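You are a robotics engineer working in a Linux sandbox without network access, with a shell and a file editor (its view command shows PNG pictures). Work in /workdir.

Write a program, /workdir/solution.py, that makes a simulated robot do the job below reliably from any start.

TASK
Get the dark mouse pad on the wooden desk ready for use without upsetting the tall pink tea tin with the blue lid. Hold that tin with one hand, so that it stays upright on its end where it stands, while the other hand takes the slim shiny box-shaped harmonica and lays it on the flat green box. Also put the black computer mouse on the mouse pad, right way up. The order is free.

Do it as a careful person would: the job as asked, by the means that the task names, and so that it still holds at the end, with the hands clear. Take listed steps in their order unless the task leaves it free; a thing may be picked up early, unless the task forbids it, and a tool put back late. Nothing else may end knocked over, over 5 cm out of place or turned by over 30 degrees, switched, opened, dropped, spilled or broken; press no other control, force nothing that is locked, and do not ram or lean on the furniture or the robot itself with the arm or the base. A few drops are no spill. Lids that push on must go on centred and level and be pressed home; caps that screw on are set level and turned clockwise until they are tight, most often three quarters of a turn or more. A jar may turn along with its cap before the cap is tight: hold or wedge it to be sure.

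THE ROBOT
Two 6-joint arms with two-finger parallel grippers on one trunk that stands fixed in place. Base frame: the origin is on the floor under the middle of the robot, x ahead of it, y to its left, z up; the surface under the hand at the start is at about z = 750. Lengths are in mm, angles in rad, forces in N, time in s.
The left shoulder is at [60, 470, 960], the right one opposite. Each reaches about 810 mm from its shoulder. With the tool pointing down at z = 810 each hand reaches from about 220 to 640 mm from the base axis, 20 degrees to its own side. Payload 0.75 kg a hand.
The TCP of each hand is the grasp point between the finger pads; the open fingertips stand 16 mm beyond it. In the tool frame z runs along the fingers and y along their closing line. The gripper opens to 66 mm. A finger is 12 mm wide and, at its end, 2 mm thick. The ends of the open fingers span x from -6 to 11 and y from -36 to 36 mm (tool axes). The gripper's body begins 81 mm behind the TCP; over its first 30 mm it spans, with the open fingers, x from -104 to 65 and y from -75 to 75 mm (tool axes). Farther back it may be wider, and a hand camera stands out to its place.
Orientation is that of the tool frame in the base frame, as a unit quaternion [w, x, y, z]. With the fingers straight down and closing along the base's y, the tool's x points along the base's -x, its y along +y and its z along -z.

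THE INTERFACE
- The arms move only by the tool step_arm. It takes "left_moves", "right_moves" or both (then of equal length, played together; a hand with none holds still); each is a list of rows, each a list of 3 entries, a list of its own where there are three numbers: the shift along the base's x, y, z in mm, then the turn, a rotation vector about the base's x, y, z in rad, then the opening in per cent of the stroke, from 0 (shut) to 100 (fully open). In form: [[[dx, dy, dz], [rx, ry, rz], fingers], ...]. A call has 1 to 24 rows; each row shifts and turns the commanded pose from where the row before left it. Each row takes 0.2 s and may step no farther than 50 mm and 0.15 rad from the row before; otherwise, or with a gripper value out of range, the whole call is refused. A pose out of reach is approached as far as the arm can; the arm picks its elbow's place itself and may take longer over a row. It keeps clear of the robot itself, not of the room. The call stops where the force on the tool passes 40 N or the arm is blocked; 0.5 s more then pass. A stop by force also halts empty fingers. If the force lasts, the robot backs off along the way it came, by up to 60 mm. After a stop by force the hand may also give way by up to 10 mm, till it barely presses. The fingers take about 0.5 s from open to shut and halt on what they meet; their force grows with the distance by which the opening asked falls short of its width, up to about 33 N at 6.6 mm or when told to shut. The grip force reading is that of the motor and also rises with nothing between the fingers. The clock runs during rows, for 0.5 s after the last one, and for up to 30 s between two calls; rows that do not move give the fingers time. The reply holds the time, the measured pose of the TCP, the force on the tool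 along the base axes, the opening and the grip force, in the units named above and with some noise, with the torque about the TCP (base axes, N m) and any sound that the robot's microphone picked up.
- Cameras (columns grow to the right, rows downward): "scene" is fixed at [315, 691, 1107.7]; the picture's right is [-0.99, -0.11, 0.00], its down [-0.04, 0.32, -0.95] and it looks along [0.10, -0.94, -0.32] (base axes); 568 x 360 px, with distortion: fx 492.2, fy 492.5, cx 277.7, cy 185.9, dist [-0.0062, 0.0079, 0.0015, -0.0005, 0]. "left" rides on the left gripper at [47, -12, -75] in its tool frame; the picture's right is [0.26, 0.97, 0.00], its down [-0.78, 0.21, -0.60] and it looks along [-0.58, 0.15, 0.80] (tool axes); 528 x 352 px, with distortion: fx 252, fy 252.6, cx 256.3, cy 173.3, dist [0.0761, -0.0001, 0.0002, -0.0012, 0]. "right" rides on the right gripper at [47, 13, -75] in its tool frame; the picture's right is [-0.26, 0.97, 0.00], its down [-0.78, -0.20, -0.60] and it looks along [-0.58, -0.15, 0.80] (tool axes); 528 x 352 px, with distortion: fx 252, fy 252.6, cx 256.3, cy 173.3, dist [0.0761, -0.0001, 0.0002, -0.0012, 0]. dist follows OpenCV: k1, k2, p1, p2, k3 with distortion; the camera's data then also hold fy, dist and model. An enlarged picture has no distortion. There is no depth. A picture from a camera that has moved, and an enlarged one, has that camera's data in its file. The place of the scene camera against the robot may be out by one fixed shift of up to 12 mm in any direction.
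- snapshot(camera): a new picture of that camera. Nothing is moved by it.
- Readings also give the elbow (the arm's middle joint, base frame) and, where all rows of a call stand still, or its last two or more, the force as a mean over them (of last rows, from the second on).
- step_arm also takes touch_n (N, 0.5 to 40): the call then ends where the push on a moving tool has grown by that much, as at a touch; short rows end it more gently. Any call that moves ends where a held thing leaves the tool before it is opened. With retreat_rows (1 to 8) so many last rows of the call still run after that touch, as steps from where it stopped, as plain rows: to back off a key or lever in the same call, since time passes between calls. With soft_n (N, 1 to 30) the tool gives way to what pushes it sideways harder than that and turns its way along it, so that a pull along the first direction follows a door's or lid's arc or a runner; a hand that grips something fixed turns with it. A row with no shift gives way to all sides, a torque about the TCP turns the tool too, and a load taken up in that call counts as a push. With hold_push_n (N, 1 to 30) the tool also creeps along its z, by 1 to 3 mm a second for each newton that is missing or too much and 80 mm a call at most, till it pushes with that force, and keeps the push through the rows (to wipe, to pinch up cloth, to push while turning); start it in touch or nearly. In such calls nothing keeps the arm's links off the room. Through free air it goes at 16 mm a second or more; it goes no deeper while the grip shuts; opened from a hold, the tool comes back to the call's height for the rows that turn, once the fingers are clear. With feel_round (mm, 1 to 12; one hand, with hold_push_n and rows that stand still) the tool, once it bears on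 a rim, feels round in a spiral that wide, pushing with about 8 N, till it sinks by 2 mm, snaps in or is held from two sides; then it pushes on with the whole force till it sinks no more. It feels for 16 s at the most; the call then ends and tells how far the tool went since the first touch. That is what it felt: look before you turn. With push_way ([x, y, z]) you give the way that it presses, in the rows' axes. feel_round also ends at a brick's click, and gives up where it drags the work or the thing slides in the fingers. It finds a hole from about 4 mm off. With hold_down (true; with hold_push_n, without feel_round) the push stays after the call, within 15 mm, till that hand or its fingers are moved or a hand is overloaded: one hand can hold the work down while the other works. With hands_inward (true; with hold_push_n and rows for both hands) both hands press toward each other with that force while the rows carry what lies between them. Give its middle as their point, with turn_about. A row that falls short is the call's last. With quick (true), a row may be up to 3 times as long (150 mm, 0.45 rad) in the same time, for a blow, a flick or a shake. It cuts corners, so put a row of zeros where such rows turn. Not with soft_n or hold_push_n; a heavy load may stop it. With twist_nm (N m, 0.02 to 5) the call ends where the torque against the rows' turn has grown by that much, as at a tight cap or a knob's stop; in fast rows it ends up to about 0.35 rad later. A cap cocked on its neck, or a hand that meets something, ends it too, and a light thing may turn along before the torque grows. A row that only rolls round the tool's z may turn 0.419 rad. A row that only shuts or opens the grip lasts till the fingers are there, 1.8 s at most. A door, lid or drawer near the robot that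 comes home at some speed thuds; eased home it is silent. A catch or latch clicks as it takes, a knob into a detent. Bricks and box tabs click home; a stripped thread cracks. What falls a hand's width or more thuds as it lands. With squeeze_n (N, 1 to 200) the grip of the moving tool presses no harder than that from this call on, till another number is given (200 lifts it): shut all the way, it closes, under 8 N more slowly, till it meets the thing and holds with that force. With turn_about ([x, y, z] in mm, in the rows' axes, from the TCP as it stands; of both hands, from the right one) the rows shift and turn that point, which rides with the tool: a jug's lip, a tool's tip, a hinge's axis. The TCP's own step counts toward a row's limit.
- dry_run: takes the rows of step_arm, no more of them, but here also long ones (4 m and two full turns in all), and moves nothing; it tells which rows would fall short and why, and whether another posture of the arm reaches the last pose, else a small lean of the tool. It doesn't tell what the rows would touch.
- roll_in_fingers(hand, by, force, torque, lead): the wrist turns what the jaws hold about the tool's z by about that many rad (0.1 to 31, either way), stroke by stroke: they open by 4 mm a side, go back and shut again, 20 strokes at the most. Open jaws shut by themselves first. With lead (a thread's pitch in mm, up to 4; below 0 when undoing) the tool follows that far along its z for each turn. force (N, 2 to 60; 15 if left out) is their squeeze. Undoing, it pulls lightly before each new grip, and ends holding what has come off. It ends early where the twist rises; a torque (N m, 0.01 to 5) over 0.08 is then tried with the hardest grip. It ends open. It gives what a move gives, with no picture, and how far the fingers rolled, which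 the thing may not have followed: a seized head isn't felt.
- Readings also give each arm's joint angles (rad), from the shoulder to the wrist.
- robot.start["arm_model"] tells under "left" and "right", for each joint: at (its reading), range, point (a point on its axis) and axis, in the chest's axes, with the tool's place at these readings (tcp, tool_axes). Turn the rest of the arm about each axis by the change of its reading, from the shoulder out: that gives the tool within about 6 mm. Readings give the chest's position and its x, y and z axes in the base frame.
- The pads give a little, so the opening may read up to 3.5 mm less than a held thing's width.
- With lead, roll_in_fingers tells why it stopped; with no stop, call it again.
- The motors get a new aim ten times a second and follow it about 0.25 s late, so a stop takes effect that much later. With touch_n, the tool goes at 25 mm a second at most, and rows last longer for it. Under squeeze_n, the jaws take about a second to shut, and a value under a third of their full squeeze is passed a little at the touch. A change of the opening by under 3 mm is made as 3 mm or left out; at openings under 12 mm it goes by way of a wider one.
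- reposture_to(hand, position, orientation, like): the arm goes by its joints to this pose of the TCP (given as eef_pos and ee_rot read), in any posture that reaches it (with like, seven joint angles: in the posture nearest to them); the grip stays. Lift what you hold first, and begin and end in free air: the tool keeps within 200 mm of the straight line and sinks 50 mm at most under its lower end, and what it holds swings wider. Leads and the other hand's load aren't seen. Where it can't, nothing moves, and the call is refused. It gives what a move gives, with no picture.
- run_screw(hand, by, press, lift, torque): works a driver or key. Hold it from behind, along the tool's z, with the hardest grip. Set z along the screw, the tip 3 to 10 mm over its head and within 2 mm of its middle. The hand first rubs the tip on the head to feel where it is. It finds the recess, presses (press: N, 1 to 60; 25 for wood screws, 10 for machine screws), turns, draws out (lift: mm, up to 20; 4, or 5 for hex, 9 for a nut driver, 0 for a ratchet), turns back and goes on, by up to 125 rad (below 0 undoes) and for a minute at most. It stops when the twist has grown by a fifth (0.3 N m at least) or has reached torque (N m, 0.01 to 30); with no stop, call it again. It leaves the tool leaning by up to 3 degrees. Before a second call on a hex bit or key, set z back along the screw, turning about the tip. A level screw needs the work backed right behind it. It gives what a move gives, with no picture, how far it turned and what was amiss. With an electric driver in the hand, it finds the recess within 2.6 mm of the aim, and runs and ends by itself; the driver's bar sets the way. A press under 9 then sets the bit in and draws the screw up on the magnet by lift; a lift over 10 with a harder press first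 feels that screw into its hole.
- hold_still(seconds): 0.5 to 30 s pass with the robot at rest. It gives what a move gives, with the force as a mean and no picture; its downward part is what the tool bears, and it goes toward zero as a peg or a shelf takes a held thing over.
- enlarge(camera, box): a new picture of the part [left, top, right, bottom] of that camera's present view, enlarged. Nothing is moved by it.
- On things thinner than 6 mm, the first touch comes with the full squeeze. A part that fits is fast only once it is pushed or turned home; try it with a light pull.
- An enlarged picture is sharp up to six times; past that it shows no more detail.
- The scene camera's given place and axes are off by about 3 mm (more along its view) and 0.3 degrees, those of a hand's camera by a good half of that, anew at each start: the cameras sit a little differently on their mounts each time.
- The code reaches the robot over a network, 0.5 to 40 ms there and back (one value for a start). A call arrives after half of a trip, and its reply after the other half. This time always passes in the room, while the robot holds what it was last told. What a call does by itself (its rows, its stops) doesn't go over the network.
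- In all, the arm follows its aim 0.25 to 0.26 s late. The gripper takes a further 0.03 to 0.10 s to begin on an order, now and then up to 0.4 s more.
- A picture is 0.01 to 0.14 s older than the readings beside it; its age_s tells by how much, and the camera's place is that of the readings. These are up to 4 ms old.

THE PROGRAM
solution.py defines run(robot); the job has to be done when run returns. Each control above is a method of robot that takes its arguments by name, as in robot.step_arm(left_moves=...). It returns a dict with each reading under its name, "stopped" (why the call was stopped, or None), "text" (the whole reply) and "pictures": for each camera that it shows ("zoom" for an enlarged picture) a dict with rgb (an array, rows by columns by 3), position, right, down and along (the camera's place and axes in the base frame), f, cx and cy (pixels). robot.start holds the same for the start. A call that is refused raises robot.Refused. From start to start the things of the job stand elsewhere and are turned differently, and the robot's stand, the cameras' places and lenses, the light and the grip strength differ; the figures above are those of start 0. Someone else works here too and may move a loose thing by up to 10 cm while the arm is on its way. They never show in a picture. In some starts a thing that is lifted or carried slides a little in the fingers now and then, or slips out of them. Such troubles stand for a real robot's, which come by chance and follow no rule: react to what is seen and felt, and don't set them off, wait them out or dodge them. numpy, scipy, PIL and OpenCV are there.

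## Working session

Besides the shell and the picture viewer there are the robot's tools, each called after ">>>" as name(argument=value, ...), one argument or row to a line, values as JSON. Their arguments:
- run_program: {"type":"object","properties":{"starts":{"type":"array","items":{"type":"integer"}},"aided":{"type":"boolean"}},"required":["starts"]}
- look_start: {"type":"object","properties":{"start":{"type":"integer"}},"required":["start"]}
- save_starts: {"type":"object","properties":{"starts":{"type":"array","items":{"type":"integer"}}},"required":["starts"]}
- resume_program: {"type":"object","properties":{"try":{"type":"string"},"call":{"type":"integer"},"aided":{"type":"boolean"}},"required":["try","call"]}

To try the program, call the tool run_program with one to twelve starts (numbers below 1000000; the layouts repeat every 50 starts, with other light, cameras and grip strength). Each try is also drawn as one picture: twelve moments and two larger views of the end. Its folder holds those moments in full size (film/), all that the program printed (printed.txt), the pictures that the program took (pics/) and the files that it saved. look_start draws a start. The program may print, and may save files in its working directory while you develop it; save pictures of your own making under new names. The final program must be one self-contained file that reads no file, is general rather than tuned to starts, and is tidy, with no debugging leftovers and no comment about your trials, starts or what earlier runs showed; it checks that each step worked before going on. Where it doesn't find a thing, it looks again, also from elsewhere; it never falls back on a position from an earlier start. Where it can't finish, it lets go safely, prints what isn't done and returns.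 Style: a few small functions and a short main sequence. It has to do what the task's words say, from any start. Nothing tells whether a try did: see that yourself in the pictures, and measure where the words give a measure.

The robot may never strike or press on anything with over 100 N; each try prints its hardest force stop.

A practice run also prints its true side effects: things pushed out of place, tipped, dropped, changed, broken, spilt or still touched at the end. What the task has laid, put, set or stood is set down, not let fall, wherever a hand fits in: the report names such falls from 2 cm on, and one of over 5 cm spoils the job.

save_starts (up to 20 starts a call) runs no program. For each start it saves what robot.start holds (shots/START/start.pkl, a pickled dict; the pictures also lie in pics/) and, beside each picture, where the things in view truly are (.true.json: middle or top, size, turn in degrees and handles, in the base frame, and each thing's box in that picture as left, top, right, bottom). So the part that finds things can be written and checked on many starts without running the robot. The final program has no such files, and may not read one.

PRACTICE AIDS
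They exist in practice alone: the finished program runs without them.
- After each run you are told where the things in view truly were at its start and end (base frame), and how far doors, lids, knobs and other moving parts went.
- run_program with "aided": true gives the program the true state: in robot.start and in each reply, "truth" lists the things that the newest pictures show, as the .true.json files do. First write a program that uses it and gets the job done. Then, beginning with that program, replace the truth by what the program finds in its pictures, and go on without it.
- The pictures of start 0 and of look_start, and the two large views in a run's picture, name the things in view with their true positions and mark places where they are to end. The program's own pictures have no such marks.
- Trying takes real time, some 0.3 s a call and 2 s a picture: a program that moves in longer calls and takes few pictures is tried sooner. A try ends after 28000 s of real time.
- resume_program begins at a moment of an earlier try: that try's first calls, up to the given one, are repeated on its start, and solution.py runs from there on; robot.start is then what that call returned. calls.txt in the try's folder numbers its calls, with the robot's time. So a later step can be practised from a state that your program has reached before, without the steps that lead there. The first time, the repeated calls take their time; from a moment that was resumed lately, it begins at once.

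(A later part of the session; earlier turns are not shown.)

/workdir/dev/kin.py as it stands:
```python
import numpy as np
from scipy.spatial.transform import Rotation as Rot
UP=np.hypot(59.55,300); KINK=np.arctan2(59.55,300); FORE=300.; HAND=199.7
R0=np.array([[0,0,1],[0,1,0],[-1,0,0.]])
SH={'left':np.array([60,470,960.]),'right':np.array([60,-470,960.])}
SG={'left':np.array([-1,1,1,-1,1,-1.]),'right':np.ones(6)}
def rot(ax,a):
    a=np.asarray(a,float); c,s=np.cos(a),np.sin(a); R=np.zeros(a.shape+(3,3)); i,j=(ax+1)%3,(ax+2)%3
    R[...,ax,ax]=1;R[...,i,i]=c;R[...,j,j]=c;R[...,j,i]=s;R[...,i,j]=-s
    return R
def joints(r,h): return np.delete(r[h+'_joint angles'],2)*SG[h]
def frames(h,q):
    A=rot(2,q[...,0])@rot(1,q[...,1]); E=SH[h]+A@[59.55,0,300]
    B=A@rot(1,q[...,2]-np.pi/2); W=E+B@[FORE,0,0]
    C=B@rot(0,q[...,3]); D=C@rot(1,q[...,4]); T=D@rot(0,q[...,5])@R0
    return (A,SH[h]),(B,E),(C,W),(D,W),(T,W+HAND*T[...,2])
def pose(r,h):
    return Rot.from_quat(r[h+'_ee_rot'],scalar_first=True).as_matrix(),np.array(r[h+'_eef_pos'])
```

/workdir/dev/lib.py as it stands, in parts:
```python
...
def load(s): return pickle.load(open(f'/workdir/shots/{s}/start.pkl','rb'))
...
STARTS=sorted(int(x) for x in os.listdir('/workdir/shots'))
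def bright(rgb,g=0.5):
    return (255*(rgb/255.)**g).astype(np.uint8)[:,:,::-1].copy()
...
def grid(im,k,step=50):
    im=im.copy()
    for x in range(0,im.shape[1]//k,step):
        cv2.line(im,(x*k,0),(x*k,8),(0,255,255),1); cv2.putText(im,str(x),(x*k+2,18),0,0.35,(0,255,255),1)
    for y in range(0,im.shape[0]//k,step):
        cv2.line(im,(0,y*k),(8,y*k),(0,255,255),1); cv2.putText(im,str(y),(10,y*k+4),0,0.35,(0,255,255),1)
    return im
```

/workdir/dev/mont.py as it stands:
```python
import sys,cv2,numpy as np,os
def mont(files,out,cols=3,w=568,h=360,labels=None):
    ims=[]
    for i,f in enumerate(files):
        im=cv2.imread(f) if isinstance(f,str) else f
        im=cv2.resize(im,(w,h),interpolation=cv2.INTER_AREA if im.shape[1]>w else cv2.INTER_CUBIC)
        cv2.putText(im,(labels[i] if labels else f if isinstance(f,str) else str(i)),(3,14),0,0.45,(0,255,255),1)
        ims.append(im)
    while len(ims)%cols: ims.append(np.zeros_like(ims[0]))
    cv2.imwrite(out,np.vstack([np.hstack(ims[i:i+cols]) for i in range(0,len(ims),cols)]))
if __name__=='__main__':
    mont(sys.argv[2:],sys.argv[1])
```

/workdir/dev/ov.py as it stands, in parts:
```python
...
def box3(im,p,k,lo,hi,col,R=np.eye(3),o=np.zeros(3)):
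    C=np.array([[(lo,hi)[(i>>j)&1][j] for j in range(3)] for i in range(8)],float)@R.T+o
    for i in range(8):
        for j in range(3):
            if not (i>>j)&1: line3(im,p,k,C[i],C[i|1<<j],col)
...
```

View /workdir/dev/m1.png

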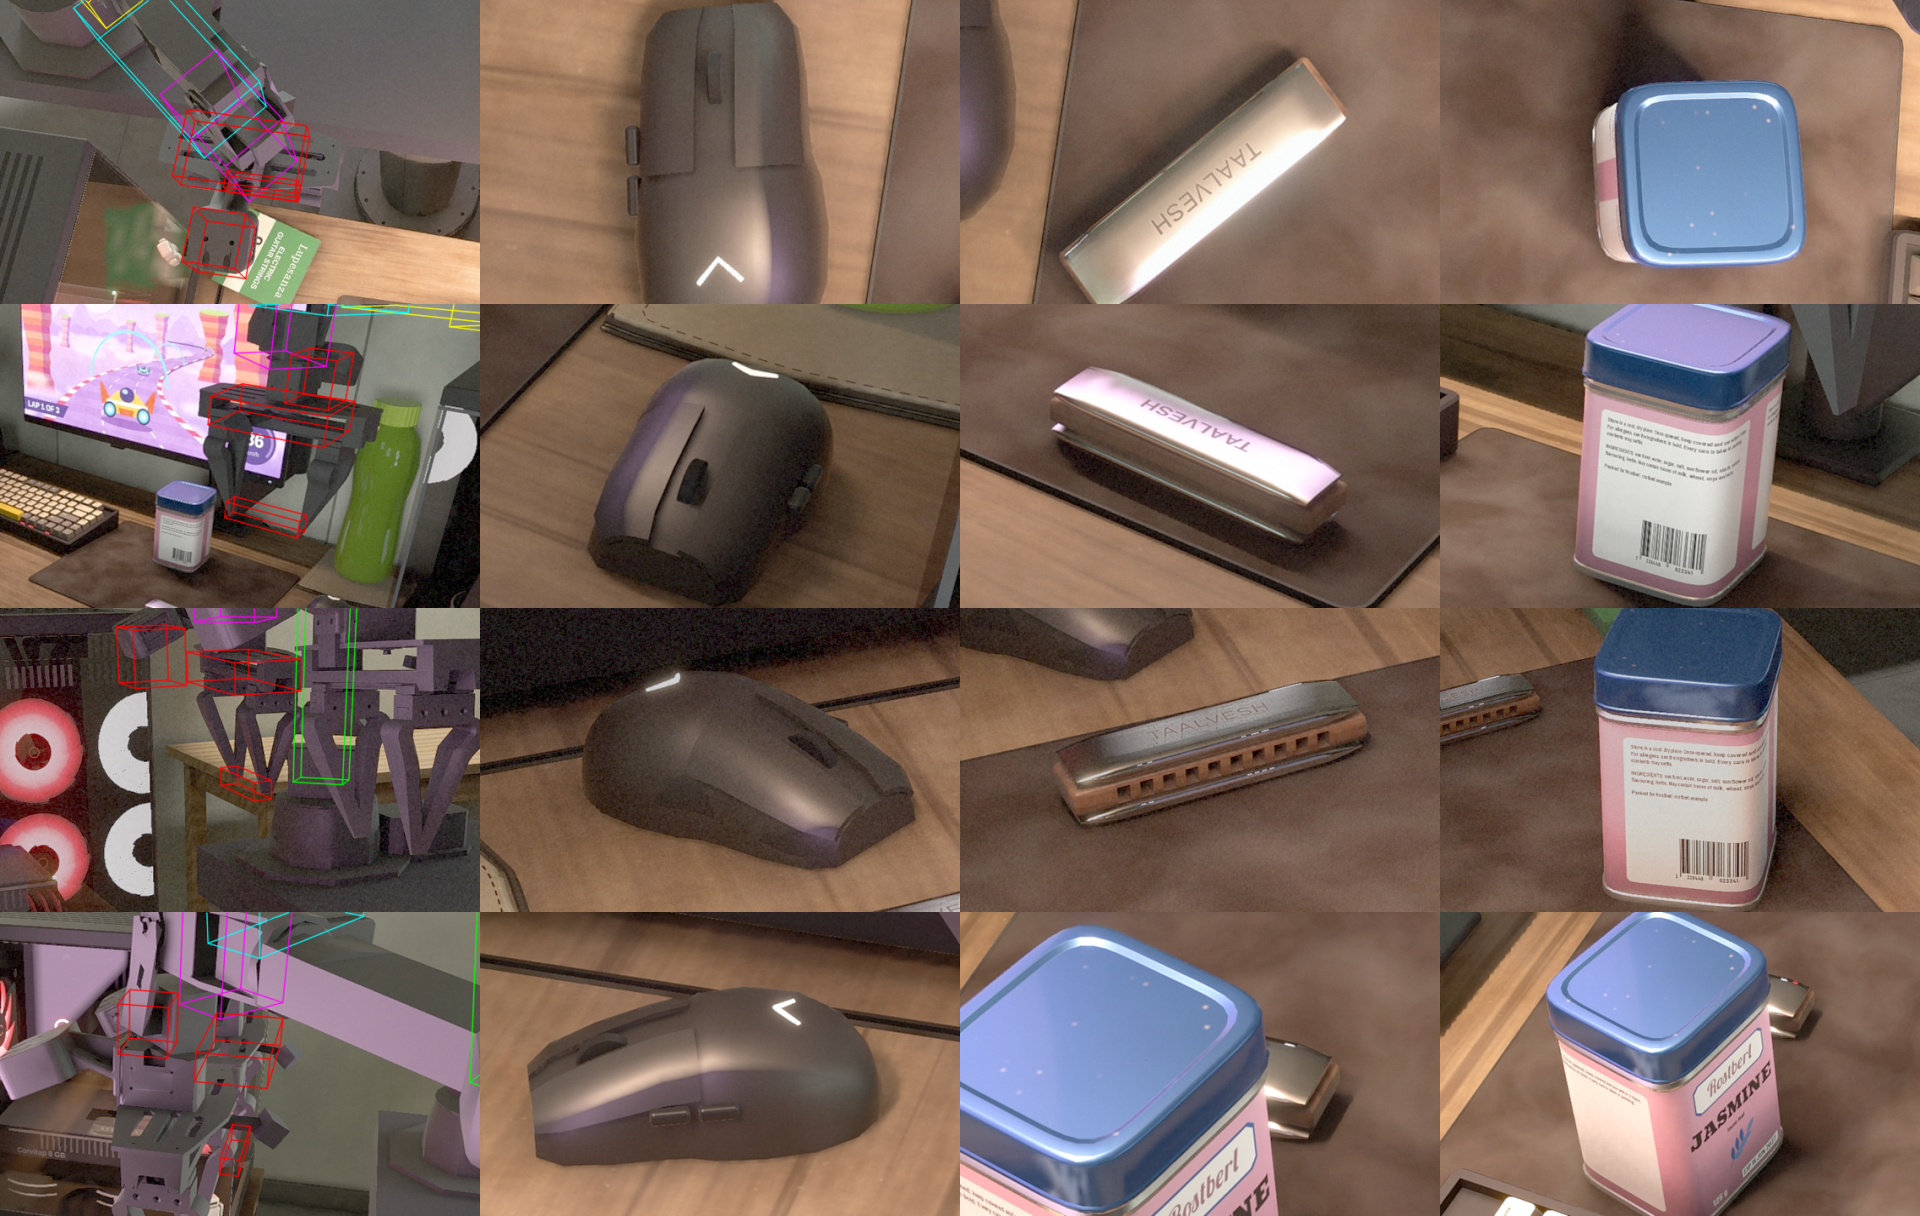

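```bash
cd /workdir/dev; cat > plan0.py <<'E'
import numpy as np
from kin import *
LO=np.array([-2.9,-1.7,0.12,-2.6,0.25,-2.95]); HI=np.array([2.9,1.18,3.0,2.6,2.12,2.95])
def ik(h,R,p):
    w=p-HAND*R[...,2]-SH[h]
    r=np.hypot(w[...,0],w[...,1]); d=np.hypot(r,w[...,2])
    with np.errstate(invalid='ignore'):
        a=np.arccos((UP**2+d*d-FORE**2)/(2*UP*d)); b=np.arccos((UP**2+FORE**2-d*d)/(2*UP*FORE))
    q1=np.arctan2(w[...,1],w[...,0]); q2=np.arctan2(r,w[...,2])-a-KINK; q3=b*0+np.pi/2+KINK+np.pi-b-0*q2
    q3=np.pi-b+KINK
    B=rot(2,q1)@rot(1,q2+q3-np.pi/2); M=np.swapaxes(B,-1,-2)@R@R0.T
    return np.stack([q1,q2,q3,np.arctan2(M[...,1,0],-M[...,2,0]),np.arccos(np.clip(M[...,0,0],-1,1)),np.arctan2(M[...,0,1],M[...,0,2])],-1)
def chain(link,a,b,r,n): return [(link,*c,r) for c in np.linspace(a,b,n)]
BALLS=np.array(chain(0,(0,0,90),(0,0,300),32,7)+chain(0,(55,-25,300),(55,25,300),36,3)
 +chain(1,(40,-15,0),(40,15,0),34,2)+chain(1,(80,0,0),(200,0,0),28,5)+chain(2,(-75,0,0),(0,0,0),38,4)
 +chain(3,(20,0,15),(50,0,15),40,2)+chain(4,(0,0,-120),(-45,0,-125),26,3)+chain(4,(-85,-10,-115),(-85,10,-115),32,2)
 +chain(4,(-5,-58,-95),(-5,58,-95),22,6)+chain(4,(22,-58,-95),(22,58,-95),22,6)+chain(4,(55,-12,-85),(55,12,-85),16,2)
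 +chain(4,(2,-45,-62),(2,-42,-30),22,3)+chain(4,(2,45,-62),(2,42,-30),22,3)+chain(4,(2,-38,-12),(2,-34,9),8,3)+chain(4,(2,38,-12),(2,34,9),8,3))
def balls(h,q):
    F=frames(h,q); k=BALLS[:,0].astype(int)
    R=np.stack([f[0] for f in F],-3)[...,k,:,:]; o=np.stack([np.broadcast_to(f[1],F[4][1].shape) for f in F],-2)[...,k,:]
    return o+np.einsum('...ij,...j->...i',R,BALLS[:,1:4])
BOXES=np.array([[[-172,-620,750],[250,-343,1148]],[[172,-108,875],[230,455,1215]],[[125,-30,1205],[230,390,1265]],[[-45,165,750],[85,490,790]],[[200,-108,750],[400,455,900]]],float)
RODS=[((225,-250,750),(225,-250,1000),42),((-207,205,1000),(-225,188,920),42),((-225,188,920),(-238,180,855),26),((-190,226,905),(-150,272,905),28),((-150,272,905),(85,516,1000),30),((5,430,1010),(70,500,1050),36),((85,516,1000),(225,660,815),35)]
def boxd(P,lo,hi):
    d=np.maximum(lo-P,P-hi); return np.linalg.norm(np.maximum(d,0),axis=-1)+np.minimum(d.max(-1),0)
def rodd(P,a,b,r):
    a=np.array(a,float);b=np.array(b,float); t=np.clip((P-a)@(b-a)/((b-a)@(b-a)),0,1)
    return np.linalg.norm(P-a-t[...,None]*(b-a),axis=-1)-r
def clearance(h,q,pad,tin=None,other=None,floor=750):
    P=balls(h,q); Q=P-np.r_[pad,0]
    d=[boxd(Q,*b) for b in BOXES]+[rodd(Q,*r) for r in RODS]+[P[...,2]-floor,boxd(P,[-400,-900,700],[175,900,835])]
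    if tin is not None: d.append(boxd((P-np.r_[tin[:2],0])@rot(2,tin[2]),[-26,-26,750],[26,26,855])-14)
    if other is not None: d.append((np.linalg.norm(P[...,None,:]-other,axis=-1)-BALLS[:,4]).min(-1))
    c=(np.min(d,0)-BALLS[:,4]).min(-1)
    ok=((q>LO)&(q<HI)).all(-1)
    return np.where(ok,c,-999)
def seg(a,b,step=0.04): return np.linspace(a,b,int(np.abs(b-a).max()/step)+2)
def route(a,b,clear,need=20,seed=0):
    rng=np.random.default_rng(seed); need=min(need,clear(a)-1,clear(b)-1)
    free=lambda u,v: clear(seg(u,v)).min()>=need
    if free(a,b): return [a,b]
    trees=[[[a]],[[b]]]
    for i in range(3000):
        t,u=trees[i%2],trees[1-i%2]
        q=np.clip(a+(b-a)*rng.random()+rng.normal(0,.5,6),LO+.01,HI-.01)
        near=min(t,key=lambda p:np.abs(p[-1]-q).sum()); S=seg(near[-1],q); bad=np.flatnonzero(clear(S)<need); k=(bad[0] if len(bad) else len(S))-2
        if k<1: continue
        new=near+[S[k]]; t.append(new)
        o=min(u,key=lambda p:np.abs(p[-1]-S[k]).sum())
        if free(S[k],o[-1]):
            path=new+o[::-1]; path=path if i%2==0 else path[::-1]
            for _ in range(60):
                m,n=sorted(rng.uniform(0,len(path)-1,2)); I,J=int(m),int(n)
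                if I==J: continue
                x=path[I]+(m-I)*(path[I+1]-path[I]); y=path[J]+(n-J)*(path[J+1]-path[J])
                if free(x,y): path=path[:I+1]+[x,y]+path[J+1:]
            return path
class Arm:
    def __init__(s,robot,h):
        s.robot,s.h=robot,h; s.R,s.p=pose(robot.start,h); s.grip=100; s.last=robot.start
    def q(s): return ik(s.h,s.R,s.p)
    def rows(s,poses,mm=30,rad=.12):
        rows=[]
        for R,p in poses:
            d=p-s.p; w=Rot.from_matrix(R@s.R.T).as_rotvec(); n=int(max(np.linalg.norm(d)/mm,np.linalg.norm(w)/rad))+1
            rows+=[[(d/n).tolist(),(w/n).tolist(),s.grip]]*n; s.R,s.p=R,p
        return rows
    def go(s,poses,mm=30,**k):
        rows=s.rows(poses,mm)
        for i in range(0,len(rows),24):
            s.last=s.robot.step_arm(**{s.h+'_moves':rows[i:i+24]},**k)
            if s.last['stopped']: print('STOP',s.last['stopped']); break
        return s.last
    def travel(s,path):
        Q=np.vstack([seg(a,b,.01) for a,b in zip(path,path[1:])]); R,p=frames(s.h,Q)[4]
        t=np.r_[0,np.cumsum(np.maximum(np.linalg.norm(np.diff(p,axis=0),axis=1)/27,np.abs(np.diff(Q,axis=0)).sum(1)/.11))]
        k=np.searchsorted(t,np.linspace(0,t[-1],int(t[-1])+2)[1:]).clip(0,len(Q)-1)
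        return s.go(list(zip(R[k],p[k])))
DOWN=np.diag([-1.,1,-1])
def tool(yaw,tilt=0,azim=0):
    """tool turned by yaw about the vertical, then tilted so that it points toward azim"""
    yaw,tilt,azim=np.broadcast_arrays(yaw,tilt,azim)
    return rot(2,azim)@rot(1,-tilt)@rot(2,yaw-azim)@DOWN
CAM={'right':(np.array([47,13,-75.]),np.array([[-.26,.97,0],[-.78,-.2,-.6],[-.58,-.15,.8]])),'left':(np.array([47,-12,-75.]),np.array([[.26,.97,0],[-.78,.21,-.6],[-.58,.15,.8]]))}
E
cat > /workdir/solution.py <<'E'
import numpy as np, pickle, sys
sys.path.insert(0,'/workdir/dev')
from plan0 import *
def run(robot):
    s=robot.start; T={t['name']:t for t in s['truth']}
    pad=np.array(T['mouse pad'].get('top',T['mouse pad'].get('centre'))[:2]); tin=np.r_[T['tea tin']['centre'][:2],np.radians(T['tea tin']['yaw'])]
    A={h:Arm(robot,h) for h in SH}; log=[]; rng=np.random.default_rng(1)
    def go(h,q):
        o='left' if h=='right' else 'right'; ob=balls(o,A[o].q())
        path=route(A[h].q(),q,lambda q:clearance(h,q,pad,tin,ob,810),30)
        if path is None: print('no path'); return False
        A[h].travel(path); return True
    go('left',np.array([-.1,-.4,1.9,0,1.6,0.]))
    for h,n in (('right',16),('left',8)):
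        o='left' if h=='right' else 'right'; ob=balls(o,A[o].q())
        k=0
        while k<n:
            R=tool(rng.uniform(-2.5,2.5),rng.uniform(0,.8),rng.uniform(-3.2,3.2)); c,ax=CAM[h]
            look=R@(ax[2]-.3*ax[1]); look/=np.linalg.norm(look)
            if look[2]>-.75: continue
            p=np.r_[pad+rng.normal(0,20,2),753]-look*rng.uniform(290,400)-R@c
            q=ik(h,R,p)
            if not clearance(h,q,pad,tin,ob,810)>35: continue
            A[h].grip=100 if k%2==0 else 0
            if not go(h,q): continue
            k+=1; r=robot.hold_still(seconds=.5); pic=robot.snapshot(camera=h)['pictures'][h]
            Rm,pm=pose(r,h); print(h,np.round(q,2),'dp',np.round(pm-p,1),'dq',np.round(np.degrees(joints(r,h)-q),2),r[h+'_mean force'])
            log.append((h,q,r,pic))
        if h=='right': go('right',np.array([.9,-.5,1.9,0,1.6,0.]))
    pickle.dump((s,log),open('log.pkl','wb'))
E
python3 -c "
from plan0 import *
q=np.array([.5,.3,1.,.4,1.,-.7]); R,p=frames('right',q)[4]; print(ik('right',R,p), len(BALLS))
print(tool(0,.5,0)[:,2], tool(.3,0,0))
print(frames('left',np.array([-.1,-.4,1.9,0,1.6,0.]))[4],frames('right',np.array([.9,-.5,1.9,0,1.6,0.]))[4])
"
```

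```text
[ 0.5  0.3  1.   0.4  1.  -0.7] 54
[ 0.47942554  0.         -0.87758256] [[-0.95533649 -0.29552021  0.        ]
 [-0.29552021  0.95533649  0.        ]
 [ 0.          0.         -1.        ]]
(array([[-0.99414364,  0.09983342,  0.04137293],
       [ 0.09974708,  0.99500417, -0.00415114],
       [-0.04158066,  0.        , -0.99913515]]), array([ 304.34897749,  445.48332547, 1081.20203148])) (array([[-0.6153892 , -0.78332691,  0.0877216 ],
       [-0.77548776,  0.62160997,  0.1105431 ],
       [-0.14112001,  0.        , -0.9899925 ]]), array([ 204.36827151, -288.07313631, 1105.11320069]))
```

>>> run_program(
  starts=[21,6],
  aided=true,
)

```text
start 21: the program ran to its end; ended at 190 s after 93 calls; force stops 2, the hardest at 40 N; side effects: none; picture: runs/005_start21/film.png
truly, at the start (base frame, mm): tea tin middle [457.0, 146.0, 809.0], turned -170.0 degrees; harmonica middle [529.0, -22.0, 763.0], turned -43.0 degrees; green string box middle [344.0, -175.0, 755.0], turned -16.0 degrees; wireless mouse middle [500.0, -124.0, 769.0], turned 103.0 degrees; mouse pad top [505.0, 91.0, 753.0], turned -90.0 degrees; foam windscreen middle [294.0, 292.0, 981.0], turned 136.0 degrees; microphone middle [287.0, 287.0, 949.0], turned to -0.0 degrees (shut -25.0, open 25.0); microphone mute button middle [257.0, 275.0, 925.0], slid to -0.0 (shut 0.0, open 2.0); computer glass door middle [492.0, -257.0, 958.0], turned to 0.0 degrees (shut 0.0, open 42.0); microphone plug middle [269.0, 273.0, 866.0], turned -90.0 degrees; toy robot middle [363.0, -281.0, 820.0], turned -140.0 degrees; microphone cable middle [295.0, 296.0, 868.0]; green string box flap middle [344.0, -176.0, 761.0], turned to -0.0 degrees (shut 0.0, open 150.0);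 lid middle [457.0, 146.0, 860.0], turned -170.0 degrees; boom head middle [339.0, 347.0, 903.0], turned to -0.0 degrees (shut -45.0, open 12.0); second mouse button middle [467.0, -115.0, 773.0], slid to -0.0 (shut 0.0, open 1.0)
truly, at the end (base frame, mm): tea tin middle [457.0, 146.0, 809.0], turned -170.0 degrees; harmonica middle [529.0, -22.0, 763.0], turned -43.0 degrees; green string box middle [344.0, -175.0, 755.0], turned -16.0 degrees; wireless mouse middle [500.0, -124.0, 769.0], turned 103.0 degrees; mouse pad top [505.0, 91.0, 753.0], turned -90.0 degrees; lid middle [457.0, 146.0, 860.0], turned -170.0 degrees; foam windscreen middle [294.0, 292.0, 981.0], turned 136.0 degrees; microphone middle [287.0, 287.0, 949.0], turned to -0.0 degrees (shut -25.0, open 25.0); monitor middle [682.0, 262.0, 1021.0], turned to 0.0 degrees (shut -4.0, open 4.0); home key middle [560.0, 265.0, 786.0], slid to -0.0 (shut 0.0, open 4.0); backspace key middle [561.0, 294.0, 786.0], slid to -0.0 (shut 0.0, open 4.0); delete key middle [583.0, 284.0, 788.0], slid to -0.0 (shut 0.0, open 4.0); mouse pad middle [505.0, 91.0, 751.0], turned -89.0 degrees; f twelve key middle [584.0, 305.0, 788.0], slid to -0.0 (shut 0.0, open 4.0); equals key middle [561.0, 322.0, 786.0], slid to -0.0 (shut 0.0, open 4.0); open bracket key middle [543.0, 333.0, 784.0], slid to -0.0 (shut 0.0, open 4.0)
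truly, parts that move: microphone turns from -25 (shut) to 25 (open) degrees: -0 at the start, -0 to -0 on the way, -0 at the end; microphone mute button slides from 0 (shut) to 2 (open) mm: -0 at the start, -0 to -0 on the way, -0 at the end; computer glass door turns from 0 (shut) to 42 (open) degrees: 0 at the start, 0 to 0 on the way, 0 at the end; green string box flap turns from 0 (shut) to 150 (open) degrees: -0 at the start, -0 to -0 on the way, -0 at the end; boom head turns from -45 (shut) to 12 (open) degrees: -0 at the start, -0 to -0 on the way, -0 at the end; second mouse button slides from 0 (shut) to 1 (open) mm: -0 at the start, -0 to -0 on the way, -0 at the end; boom upper arm turns from -12 (shut) to 45 (open) degrees: 0 at the start, 0 to 0 on the way, 0 at the end; boom upper link turns from -12 (shut) to 45 (open) degrees: 0 at the start, 0 to 0 on the way, 0 at the end
  23.77  -29.19  -25.99    9.87 -127.93] [1.25, 4.42, 2.76]
right [ 1.33  0.58  1.19 -0.78  1.32 -0.66] dp [-12.5  48.2 -69.3] dq [-1.2400e+00 -1.1000e-01  1.3350e+01 -1.0200e+00 -3.1470e+01 -1.3221e+02] [3.89, 12.96, -7.01]
right [ 1.01  0.9   0.53 -0.05  1.47  0.17] dp [-13.8  49.2 -50.2] dq [   8.79   -3.79   22.8   -23.99  -31.36 -117.59] [-11.21, -26.32, -0.76]
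right [ 1.14  0.63  1.21 -0.71  0.95 -0.96] dp [ -8.3  47.8 -75.5] dq [  -2.66    5.11    6.82    5.73  -28.81 -119.8 ] [8.59, 18.84, -6.62]
right [ 1.07  0.4   1.53 -0.42  0.52  2.78] dp [-10.6  49.3 -75.7] dq [   3.53   27.46  -41.73    9.58   39.01 -125.11] [13.1, 29.37, -1.1]
STOP stopped in row 14 (right hand): the force on the tool passed its limit at 40 N (the readings are from after the stop); the commanded pose is now the measured one
right [ 1.11  0.8   0.71 -0.25  1.35 -0.13] dp [  0.1  33.5 -75.9] dq [  7.34  15.05  -9.14 -21.97  -1.3  -27.67] [-2.56, -7.94, -0.95]
right [ 0.92  0.44  1.54 -0.03  0.4  -2.94] dp [-15.7  67.4 -89.6] dq [  3.6   15.48  -6.1   20.57 -12.96  -7.71] [10.29, 15.54, -9.08]
right [ 1.16  0.75  0.87 -0.46  1.26 -0.61] dp [ -9.3  66.1 -71.2] dq [  5.53  26.29 -34.25  -8.57   7.73   3.57] [-3.75, -14.25, 2.0]
right [ 1.09  0.5   1.15 -0.33  1.23 -0.24] dp [-11.5  68.5 -93.3] dq [  7.27  20.79 -17.37 -10.73   3.41  10.84] [11.39, 32.2, -1.34]
right [1.   0.7  0.85 0.06 1.28 0.87] dp [-16.1  38.4 -59.6] dq [  9.65  24.38 -34.79 -20.68  18.35 -28.79] [-4.73, -9.57, 1.27]
left [-0.55  0.28  1.43 -0.27  1.04 -2.08] dp [-1.1  1.7 -0.8] dq [-0.02 -0.28  0.33  0.45 -0.   -0.46] [-13.98, 9.52, -4.6]
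left [-0.83  0.13  1.69  0.18  1.07  0.42] dp [  1.1  -0.2 -10. ] dq [ 0.53  2.1  -1.41 -1.39  1.73  1.15] [12.01, -11.89, 0.3]
left [-0.71  0.32  1.45 -0.18  1.2  -0.27] dp [-2.5  0.7  0. ] dq [ 0.25  0.16 -0.22 -0.77  1.07  1.  ] [-8.94, 7.27, -1.61]
left [-0.46  0.62  0.9  -0.36  1.67  0.22] dp [-1.3 -0.3 -1.1] dq [ 0.04  1.05 -1.49 -0.61  1.8  -0.54] [-23.06, 10.63, -7.09]
left [-0.82  0.27  1.39  0.25  1.23  1.45] dp [  3.2  -1.7 -14.1] dq [ 0.19  3.31 -2.71 -0.37  2.84  0.44] [14.37, -14.97, 3.59]
left [-0.75  0.73  0.54 -0.1   1.58 -2.37] dp [-1.3 -1.8 -2.1] dq [-0.48  0.4  -0.37  0.57  0.3   0.04] [-15.45, 13.71, -6.5]
left [-0.83  0.81  0.64  0.19  1.5  -2.68] dp [-0.1  0.5  1.5] dq [-0.16 -0.15  0.02  0.52  0.01  0.17] [4.2, -3.68, 6.43]
left [-0.6   0.43  1.11 -0.04  1.53  0.83] dp [  2.2  -2.9 -15.5] dq [ 0.11  3.59 -2.9  -0.38  2.67 -0.02] [18.27, -13.42, 3.05]

start 6: the program ran to its end; ended at 184 s after 92 calls; force stops 0; side effects: none; picture: runs/005_start6/film.png
truly, at the start (base frame, mm): tea tin middle [622.0, 103.0, 809.0], turned -175.0 degrees; harmonica middle [455.0, 4.0, 763.0], turned 88.0 degrees; green string box middle [373.0, -170.0, 755.0], turned 119.0 degrees; wireless mouse middle [575.0, -150.0, 769.0], turned 95.0 degrees; mouse pad top [555.0, 91.0, 753.0], turned -90.0 degrees; computer glass door middle [542.0, -257.0, 958.0], turned to 0.0 degrees (shut 0.0, open 42.0); toy robot middle [413.0, -281.0, 820.0], turned -140.0 degrees; green string box flap middle [374.0, -170.0, 761.0], turned to -0.0 degrees (shut 0.0, open 150.0); mobile phone middle [386.0, 730.0, 754.0], turned -78.0 degrees; orange usb stick middle [374.0, 805.0, 754.0], turned -71.0 degrees; furry clip microphone middle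 [567.0, 530.0, 1009.0], turned -90.0 degrees; tuner power button middle [413.0, 836.0, 768.0], slid to -0.0 (shut 0.0, open 2.0); boom upper arm middle [518.0, 480.0, 965.0], turned to 0.0 degrees (shut -12.0, open 45.0); boom upper link middle [533.0, 496.0, 945.0], turned to 0.0 degrees (shut -12.0, open 45.0); string winder head middle [495.0, 764.0, 757.0], turned to 0.0 degrees (shut 0.0, open 360.0); boom elbow middle [633.0, 605.0, 1004.0], turned to -0.0 degrees (shut -35.0, open 15.0)
truly, at the end (base frame, mm): tea tin middle [622.0, 103.0, 809.0], turned -175.0 degrees; harmonica middle [455.0, 4.0, 763.0], turned 88.0 degrees; green string box middle [373.0, -170.0, 755.0], turned 119.0 degrees; wireless mouse middle [575.0, -150.0, 769.0], turned 95.0 degrees; mouse pad top [555.0, 91.0, 753.0], turned -90.0 degrees; lid middle [622.0, 103.0, 860.0], turned -175.0 degrees; mouse pad middle [555.0, 91.0, 751.0], turned -89.0 degrees; page down key middle [572.0, 266.0, 782.0], slid to -0.0 (shut 0.0, open 4.0); end key middle [553.0, 267.0, 780.0], slid to -0.0 (shut 0.0, open 4.0); page up key middle [591.0, 266.0, 784.0], slid to -0.0 (shut 0.0, open 4.0); forward arrow key middle [534.0, 268.0, 778.0], slid to -0.0 (shut 0.0, open 4.0); home key middle [610.0, 265.0, 786.0], slid to -0.0 (shut 0.0, open 4.0); monitor middle [732.0, 262.0, 1021.0], turned to 0.0 degrees (shut -4.0, open 4.0); up arrow key middle [553.0, 286.0, 780.0], slid to -0.0 (shut 0.0, open 4.0); down arrow key middle [534.0, 287.0, 778.0], slid to -0.0 (shut 0.0, open 4.0); backslash key middle [591.0, 290.0, 784.0], slid to -0.0 (shut 0.0, open 4.0)
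truly, parts that move: computer glass door turns from 0 (shut) to 42 (open) degrees: 0 at the start, 0 to 0 on the way, 0 at the end; green string box flap turns from 0 (shut) to 150 (open) degrees: -0 at the start, -0 to -0 on the way, -0 at the end; tuner power button slides from 0 (shut) to 2 (open) mm: -0 at the start, -0 to -0 on the way, -0 at the end; boom upper arm turns from -12 (shut) to 45 (open) degrees: 0 at the start, 0 to 0 on the way, 0 at the end; boom upper link turns from -12 (shut) to 45 (open) degrees: 0 at the start, 0 to 0 on the way, 0 at the end; string winder head turns from 0 (shut) to 360 (open) degrees: 0 at the start, 0 to 0 on the way, 0 at the end; boom elbow turns from -35 (shut) to 15 (open) degrees: -0 at the start, -0 to -0 on the way, -0 at the end; microphone turns from -25 (shut) to 25 (open) degrees: -0 at the start, -0 to -0 on the way, -0 at the end
 [-0.91, -3.0, -8.95]
right [ 1.06  0.72  1.05 -0.66  0.96 -1.1 ] dp [-38.5  18.4  10.4] dq [ -0.44  22.37 -52.48  22.37  40.88  91.23] [-2.81, -5.04, -6.04]
right [ 0.97  0.49  1.39 -0.28  0.54  2.59] dp [-4.3 63.7 20.1] dq [  4.59  36.86 -78.09   3.84  55.39  -9.22] [5.45, 8.72, 4.47]
right [ 1.08  0.89  0.61 -0.42  1.34 -0.74] dp [-34.2   1.5 -19.4] dq [ -0.46   8.54 -16.44  11.41  15.88  35.9 ] [11.07, 19.86, -0.55]
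right [ 1.    0.6   0.97 -0.3   1.27 -0.35] dp [-35.9   4.4 -12.2] dq [-0.96 -0.65  1.13 12.95  3.29 35.41] [14.48, 22.2, 3.87]
right [0.93 0.91 0.46 0.08 1.46 0.81] dp [-35.6   2.2   8. ] dq [  1.43 -17.93  34.28   5.93 -26.26  37.48] [-0.44, -0.79, 4.76]
right [ 0.92  0.87  0.67 -0.17  1.26  0.1 ] dp [-38.    2.7   4.8] dq [ -0.86 -10.03  17.75  12.85 -10.91  34.9 ] [-9.41, -11.2, -0.71]
right [ 1.15  0.97  0.6  -0.55  1.09  2.73] dp [-17.2 -25.    1.2] dq [  1.63 -11.86  24.71 -11.68 -11.75  18.79] [-7.17, -19.64, 0.0]
right [0.84 0.75 0.61 0.13 1.51 0.3 ] dp [-16.9 -20.7 -11.2] dq [-2.47 -7.17 15.29  6.97 -5.28  0.81] [1.48, 2.47, -2.24]
right [ 0.97  0.75  0.87 -0.14  0.97  1.95] dp [-16.3 -24.4 -12.6] dq [-1.000e-02 -9.290e+00  2.061e+01 -2.350e+00 -1.512e+01  8.000e+00] [10.27, 13.62, 1.12]
right [ 1.02  0.53  1.08 -0.32  1.22 -0.37] dp [-15.1 -21.4 -16. ] dq [-1.64 -0.74  2.2   5.71  4.94  1.93] [4.72, 6.06, -5.04]
right [ 1.03  0.72  1.08 -0.48  0.89 -0.88] dp [-16.6 -23.9   6.9] dq [ 0.01 -2.71  1.41  3.61  7.63  2.46] [-0.18, -0.28, 4.35]
left [-0.41  0.63  1.09 -0.66  1.18 -1.36] dp [ 1.   3.9 -2.6] dq [ 0.1   0.82 -1.7   1.73  1.96 -1.25] [-4.81, 3.32, 2.59]
left [-1.15  0.4   1.41  0.79  1.33  0.74] dp [  1.   -1.3 -16.6] dq [ 0.23  1.54  0.36 -0.55 -0.86  0.65] [8.88, -17.21, -1.71]
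left [-0.4   0.36  1.36 -0.25  1.29  0.88] dp [ -1.2   1.5 -16.5] dq [ 0.07  1.61  0.51  0.09 -0.01  0.05] [7.7, -3.65, -3.34]
left [-0.94  0.51  1.32  0.28  1.   -1.65] dp [-1.4  3.1 -0.8] dq [-0.23  0.48 -0.95  0.65  2.32 -0.36] [-9.17, 12.96, -0.12]
left [-0.72  0.35  1.48  0.22  1.02  0.53] dp [  0.3   0.1 -15.6] dq [ 0.08  1.71  0.18 -0.14 -0.42  0.39] [12.58, -11.73, -2.72]
left [-0.75  0.4   1.16  0.33  1.29  1.65] dp [-0.4  1.1  0.1] dq [ 0.49  0.1  -0.4  -1.37  0.55  1.31] [-10.74, 11.38, -4.72]
left [-0.6   0.41  1.33 -0.21  1.19 -0.35] dp [-1.4 -0.6  3.4] dq [-0.65 -0.19 -0.46  1.42  0.66 -0.6 ] [1.27, -1.36, 5.99]
left [-0.47  0.57  1.19 -0.51  0.97 -1.71] dp [-0.1  1.2 -1.3] dq [-0.06  1.14 -2.57  1.78  3.01 -1.43] [-1.46, 0.65, 3.3]
```

```bash
cd /workdir; head -12 runs/005_start21/printed.txt | cut -c1-260; echo; head -8 runs/005_start6/printed.txt | cut -c1-260
```

```text
right [ 0.98  0.71  0.79 -0.2   1.38 -0.65] dp [-1.3 -2.7 -0.9] dq [-0.44  0.55 -1.05  1.48  1.75 -0.63] [-15.28, -23.54, -5.66]
right [ 1.32  0.82  0.78 -0.7   1.51 -0.46] dp [ 0.3 -1.6  0. ] dq [-0.54  0.21 -1.19  1.87  0.93 -1.78] [-6.59, -28.79, -4.32]
right [ 1.27  0.83  0.71 -0.68  1.22 -2.77] dp [-2.2  0.8 -2.1] dq [ 0.41  2.4  -4.4   0.22  3.6  -1.36] [2.28, 10.93, 6.1]
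STOP stopped in row 16 (right hand): the force on the tool passed its limit at 40 N (the readings are from after the stop); the commanded pose is now the measured one
right [ 1.12  0.69  0.72 -0.16  1.31  1.7 ] dp [  5.6  20.8 -55.7] dq [   6.15   10.14   -4.98  -20.32    0.2  -185.24] [-3.94, -12.91, -3.06]
right [ 1.08  0.79  0.64 -0.15  1.4   0.91] dp [  3.3  20.9 -73.3] dq [   4.75   -1.4    21.01  -18.52  -25.39 -181.19] [11.68, 28.91, -1.39]
right [ 1.07  0.65  0.9  -0.42  1.36 -1.07] dp [-16.9  59.  -75.1] dq [   1.4    -0.29   17.56    2.52  -33.66 -114.31] [12.39, 23.7, -1.8]
right [ 1.09  0.75  0.77 -0.2   1.32  0.96] dp [ -9.8  49.5 -53.6] dq [  10.17   23.77  -29.19  -25.99    9.87 -127.93] [1.25, 4.42, 2.76]
right [ 1.33  0.58  1.19 -0.78  1.32 -0.66] dp [-12.5  48.2 -69.3] dq [-1.2400e+00 -1.1000e-01  1.3350e+01 -1.0200e+00 -3.1470e+01 -1.3221e+02] [3.89, 12.96, -7.01]
right [ 1.01  0.9   0.53 -0.05  1.47  0.17] dp [-13.8  49.2 -50.2] dq [   8.79   -3.79   22.8   -23.99  -31.36 -117.59] [-11.21, -26.32, -0.76]
right [ 1.14  0.63  1.21 -0.71  0.95 -0.96] dp [ -8.3  47.8 -75.5] dq [  -2.66    5.11    6.82    5.73  -28.81 -119.8 ] [8.59, 18.84, -6.62]
right [ 1.07  0.4   1.53 -0.42  0.52  2.78] dp [-10.6  49.3 -75.7] dq [   3.53   27.46  -41.73    9.58   39.01 -125.11] [13.1, 29.37, -1.1]

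right [ 1.23  0.92  0.58 -0.69  1.52 -0.58] dp [ 0.1 -1.9 -1.6] dq [-0.58  0.63 -1.76  1.93  1.51 -1.57] [-9.52, -27.97, -4.3]
right [ 1.19  0.98  0.43 -0.63  1.28 -2.93] dp [ -2.5  -0.8 -16.4] dq [ 0.34  5.06 -7.55  0.01  4.89 -2.17] [3.29, 10.51, 1.14]
right [ 0.99  0.81  0.62 -0.39  1.44 -1.19] dp [  1.4   4.5 -18.6] dq [ -0.27  18.45 -33.81   0.94  17.89  -7.29] [-2.1, -2.55, -6.4]
right [ 1.01  0.98  0.34 -0.17  1.51  0.85] dp [  2.2  -0.6 -10.9] dq [ -0.11   9.08 -16.38  -0.18   8.04  -1.9 ] [6.67, 9.77, 3.39]
right [ 1.23  0.64  1.09 -0.77  1.29 -0.76] dp [ 43.2  33.4 -33. ] dq [-10.36  26.86 -53.06  28.96  21.16  72.14] [-0.91, -3.0, -8.95]
right [ 1.06  0.72  1.05 -0.66  0.96 -1.1 ] dp [-38.5  18.4  10.4] dq [ -0.44  22.37 -52.48  22.37  40.88  91.23] [-2.81, -5.04, -6.04]
right [ 0.97  0.49  1.39 -0.28  0.54  2.59] dp [-4.3 63.7 20.1] dq [  4.59  36.86 -78.09   3.84  55.39  -9.22] [5.45, 8.72, 4.47]
right [ 1.08  0.89  0.61 -0.42  1.34 -0.74] dp [-34.2   1.5 -19.4] dq [ -0.46   8.54 -16.44  11.41  15.88  35.9 ] [11.07, 19.86, -0.55]
```

```bash
cd /workdir/dev; cat > ov3.py <<'E'
from ov import *
from kin import *
def things(im,p,k,T,col=(0,255,0)):
    for t in T:
        if t['name'] in('tea tin','harmonica','green string box','wireless mouse'):
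            h=np.array(t['size'])/2; box3(im,p,k,-h,h,col,rot(2,np.radians(t['yaw'])),np.array(t['centre']))
        if t['name']=='mouse pad':
            c=np.array(t.get('top',t.get('centre'))); c[2]=753
            box3(im,p,k,[-135,-164,0],[135,164,0],col,rot(2,np.radians(1.)),c)
if __name__=='__main__':
    ims=[]
    for f in ['005_start21','005_start6']:
        s,L=pickle.load(open(f'../runs/{f}/log.pkl','rb'))
        for i in [0,1,2,5,16,19]:
            h,q,r,p=L[i]; im=bright(p['rgb'],.7); things(im,p,1,s['truth']); ims.append(im)
    mont(ims,'m1.png',cols=3,w=528,h=352)
E
python3 ov3.py
```

```text
(no output)
```

View /workdir/dev/m1.png

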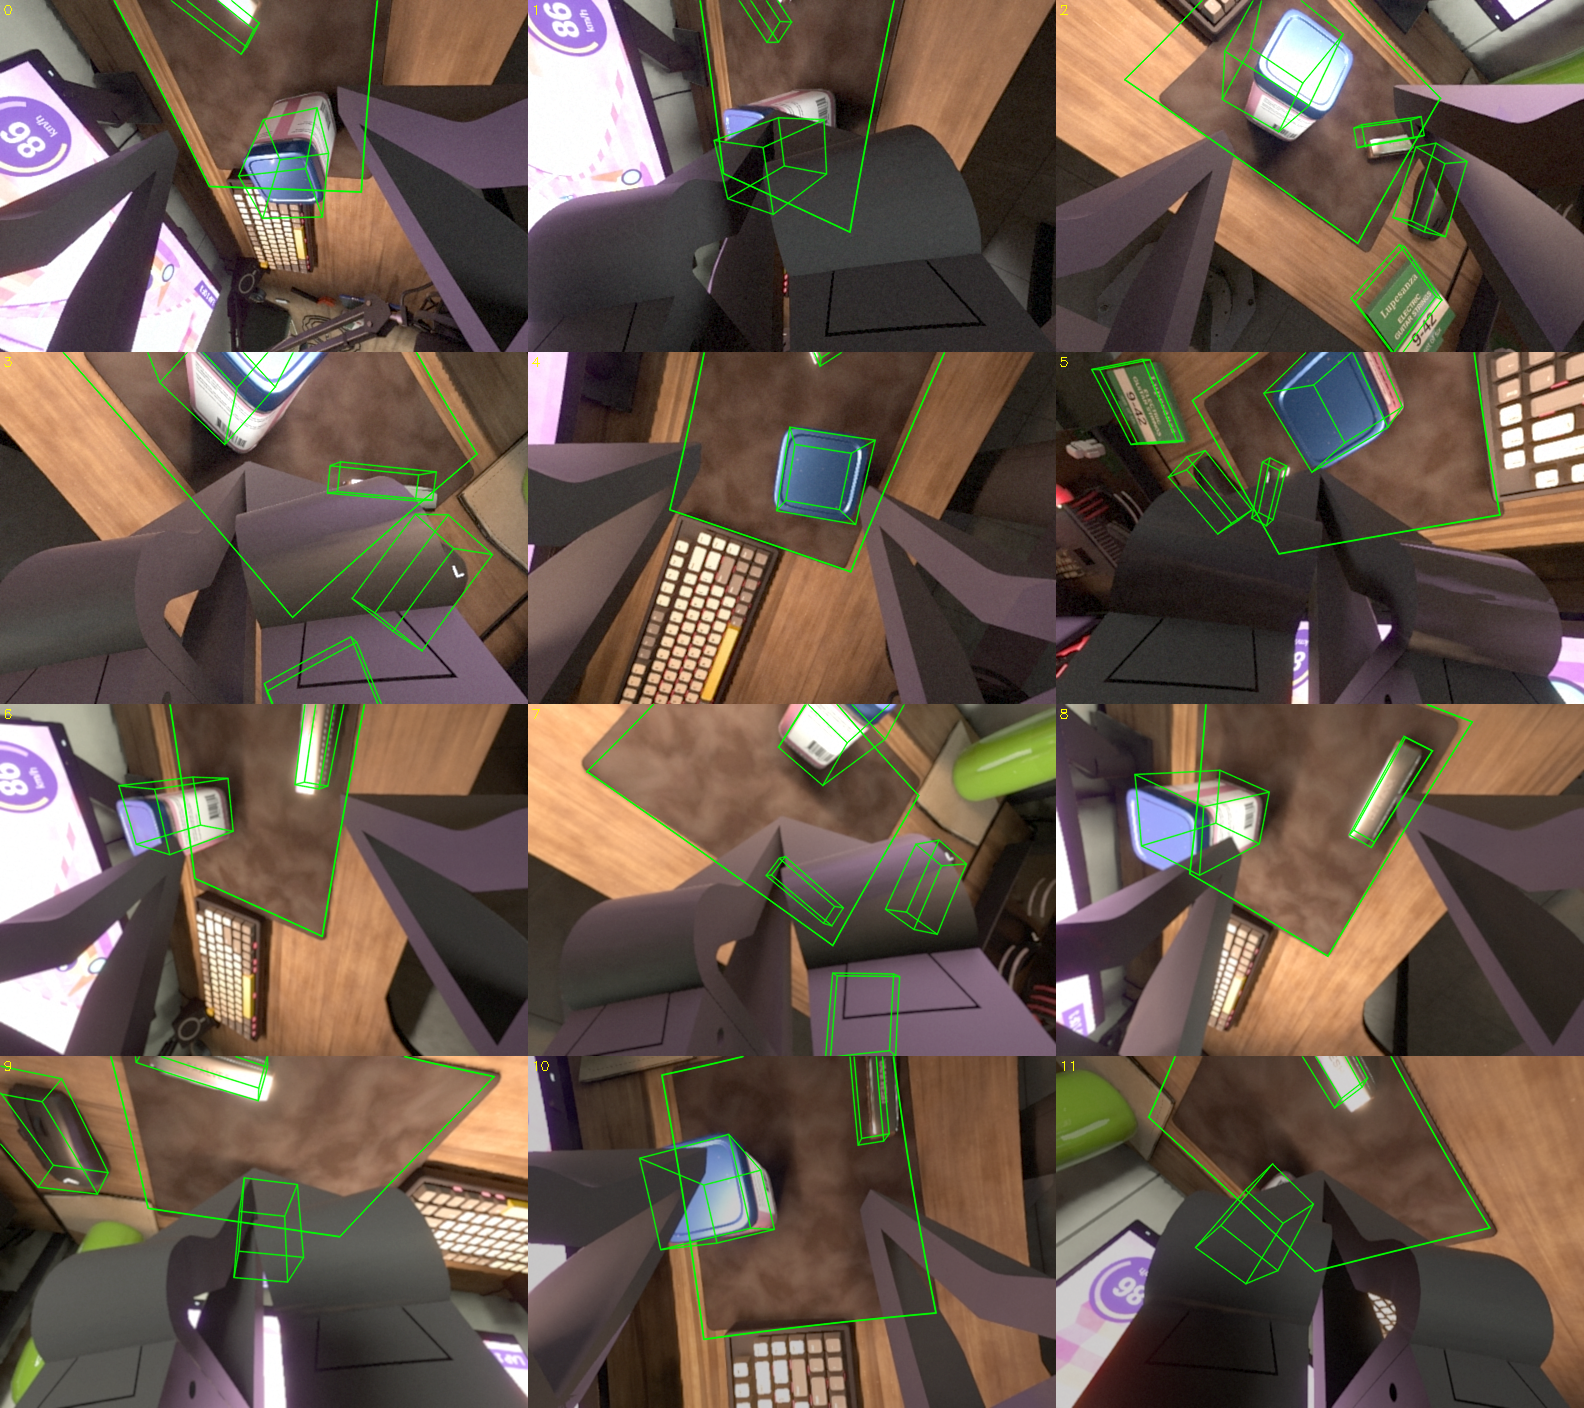

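```bash
cd /workdir/dev; python3 -c "
from lib import *
from kin import *
np.set_printoptions(precision=3,suppress=True,linewidth=200)
for h in ['right','left']:
  for s in STARTS[:9]:
    d=load(s);p=d['pictures'][h];R,X=pose(d,h)
    print(h,s,p['rgb'].shape,p['f'],p['fy'],p['cx'],p['cy'],p['dist'],(p['position']-X)@R,p['along']@R,p['right']@R)
ims=[]
for h in ['right','left']:
  A=np.array([load(s)['pictures'][h]['rgb'] for s in STARTS]).astype(float)
  ims.append(grid(cv2.resize(bright(np.percentile(A,85,axis=0),.5),None,fx=2,fy=2),2))
cv2.imwrite('m1.png',np.hstack(ims))
"
```

```text
right 0 (352, 528, 3) 252.0 252.6 256.3 173.3 [ 0.076 -0.     0.    -0.001  0.   ] [ 46.999  12.801 -74.731] [-0.577 -0.152  0.802] [-0.256  0.967 -0.001]
right 1 (352, 528, 3) 252.0 252.6 256.3 173.3 [ 0.076 -0.     0.    -0.001  0.   ] [ 47.35   12.6   -75.056] [-0.577 -0.152  0.803] [-0.255  0.967  0.   ]
right 3 (352, 528, 3) 252.0 252.6 256.3 173.3 [ 0.076 -0.     0.    -0.001  0.   ] [ 47.051  12.485 -74.942] [-0.577 -0.154  0.802] [-0.258  0.966 -0.   ]
right 4 (352, 528, 3) 252.0 252.6 256.3 173.3 [ 0.076 -0.     0.    -0.001  0.   ] [ 47.173  12.944 -74.858] [-0.575 -0.152  0.804] [-0.254  0.967  0.001]
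right 5 (352, 528, 3) 252.0 252.6 256.3 173.3 [ 0.076 -0.     0.    -0.001  0.   ] [ 47.474  12.583 -75.018] [-0.577 -0.154  0.802] [-0.257  0.966  0.001]
right 6 (352, 528, 3) 252.0 252.6 256.3 173.3 [ 0.076 -0.     0.    -0.001  0.   ] [ 46.773  12.744 -74.759] [-0.578 -0.154  0.801] [-0.257  0.966  0.   ]
right 7 (352, 528, 3) 252.0 252.6 256.3 173.3 [ 0.076 -0.     0.    -0.001  0.   ] [ 47.473  13.045 -74.802] [-0.578 -0.153  0.802] [-0.258  0.966 -0.001]
right 10 (352, 528, 3) 252.0 252.6 256.3 173.3 [ 0.076 -0.     0.    -0.001  0.   ] [ 47.478  12.416 -75.026] [-0.575 -0.155  0.803] [-0.256  0.967  0.003]
right 11 (352, 528, 3) 252.0 252.6 256.3 173.3 [ 0.076 -0.     0.    -0.001  0.   ] [ 47.519  12.687 -74.425] [-0.577 -0.153  0.802] [-0.257  0.967  0.   ]
left 0 (352, 528, 3) 252.0 252.6 256.3 173.3 [ 0.076 -0.     0.    -0.001  0.   ] [ 47.558 -12.002 -75.438] [-0.576  0.153  0.803] [ 0.256  0.967 -0.001]
left 1 (352, 528, 3) 252.0 252.6 256.3 173.3 [ 0.076 -0.     0.    -0.001  0.   ] [ 47.703 -12.295 -75.274] [-0.576  0.153  0.803] [ 0.256  0.966 -0.   ]
left 3 (352, 528, 3) 252.0 252.6 256.3 173.3 [ 0.076 -0.     0.    -0.001  0.   ] [ 47.182 -12.14  -75.313] [-0.577  0.153  0.802] [ 0.255  0.967 -0.001]
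left 4 (352, 528, 3) 252.0 252.6 256.3 173.3 [ 0.076 -0.     0.    -0.001  0.   ] [ 47.726 -12.63  -75.353] [-0.575  0.153  0.803] [0.258 0.966 0.001]
left 5 (352, 528, 3) 252.0 252.6 256.3 173.3 [ 0.076 -0.     0.    -0.001  0.   ] [ 47.777 -12.741 -75.251] [-0.578  0.153  0.802] [0.257 0.967 0.001]
left 6 (352, 528, 3) 252.0 252.6 256.3 173.3 [ 0.076 -0.     0.    -0.001  0.   ] [ 46.92  -12.246 -75.754] [-0.577  0.151  0.803] [0.255 0.967 0.001]
left 7 (352, 528, 3) 252.0 252.6 256.3 173.3 [ 0.076 -0.     0.    -0.001  0.   ] [ 47.276 -12.992 -75.13 ] [-0.577  0.154  0.802] [ 0.255  0.967 -0.002]
left 10 (352, 528, 3) 252.0 252.6 256.3 173.3 [ 0.076 -0.     0.    -0.001  0.   ] [ 47.003 -12.746 -75.258] [-0.578  0.151  0.802] [0.255 0.967 0.002]
left 11 (352, 528, 3) 252.0 252.6 256.3 173.3 [ 0.076 -0.     0.    -0.001  0.   ] [ 47.151 -13.197 -75.182] [-0.577  0.153  0.802] [ 0.256  0.967 -0.001]
```

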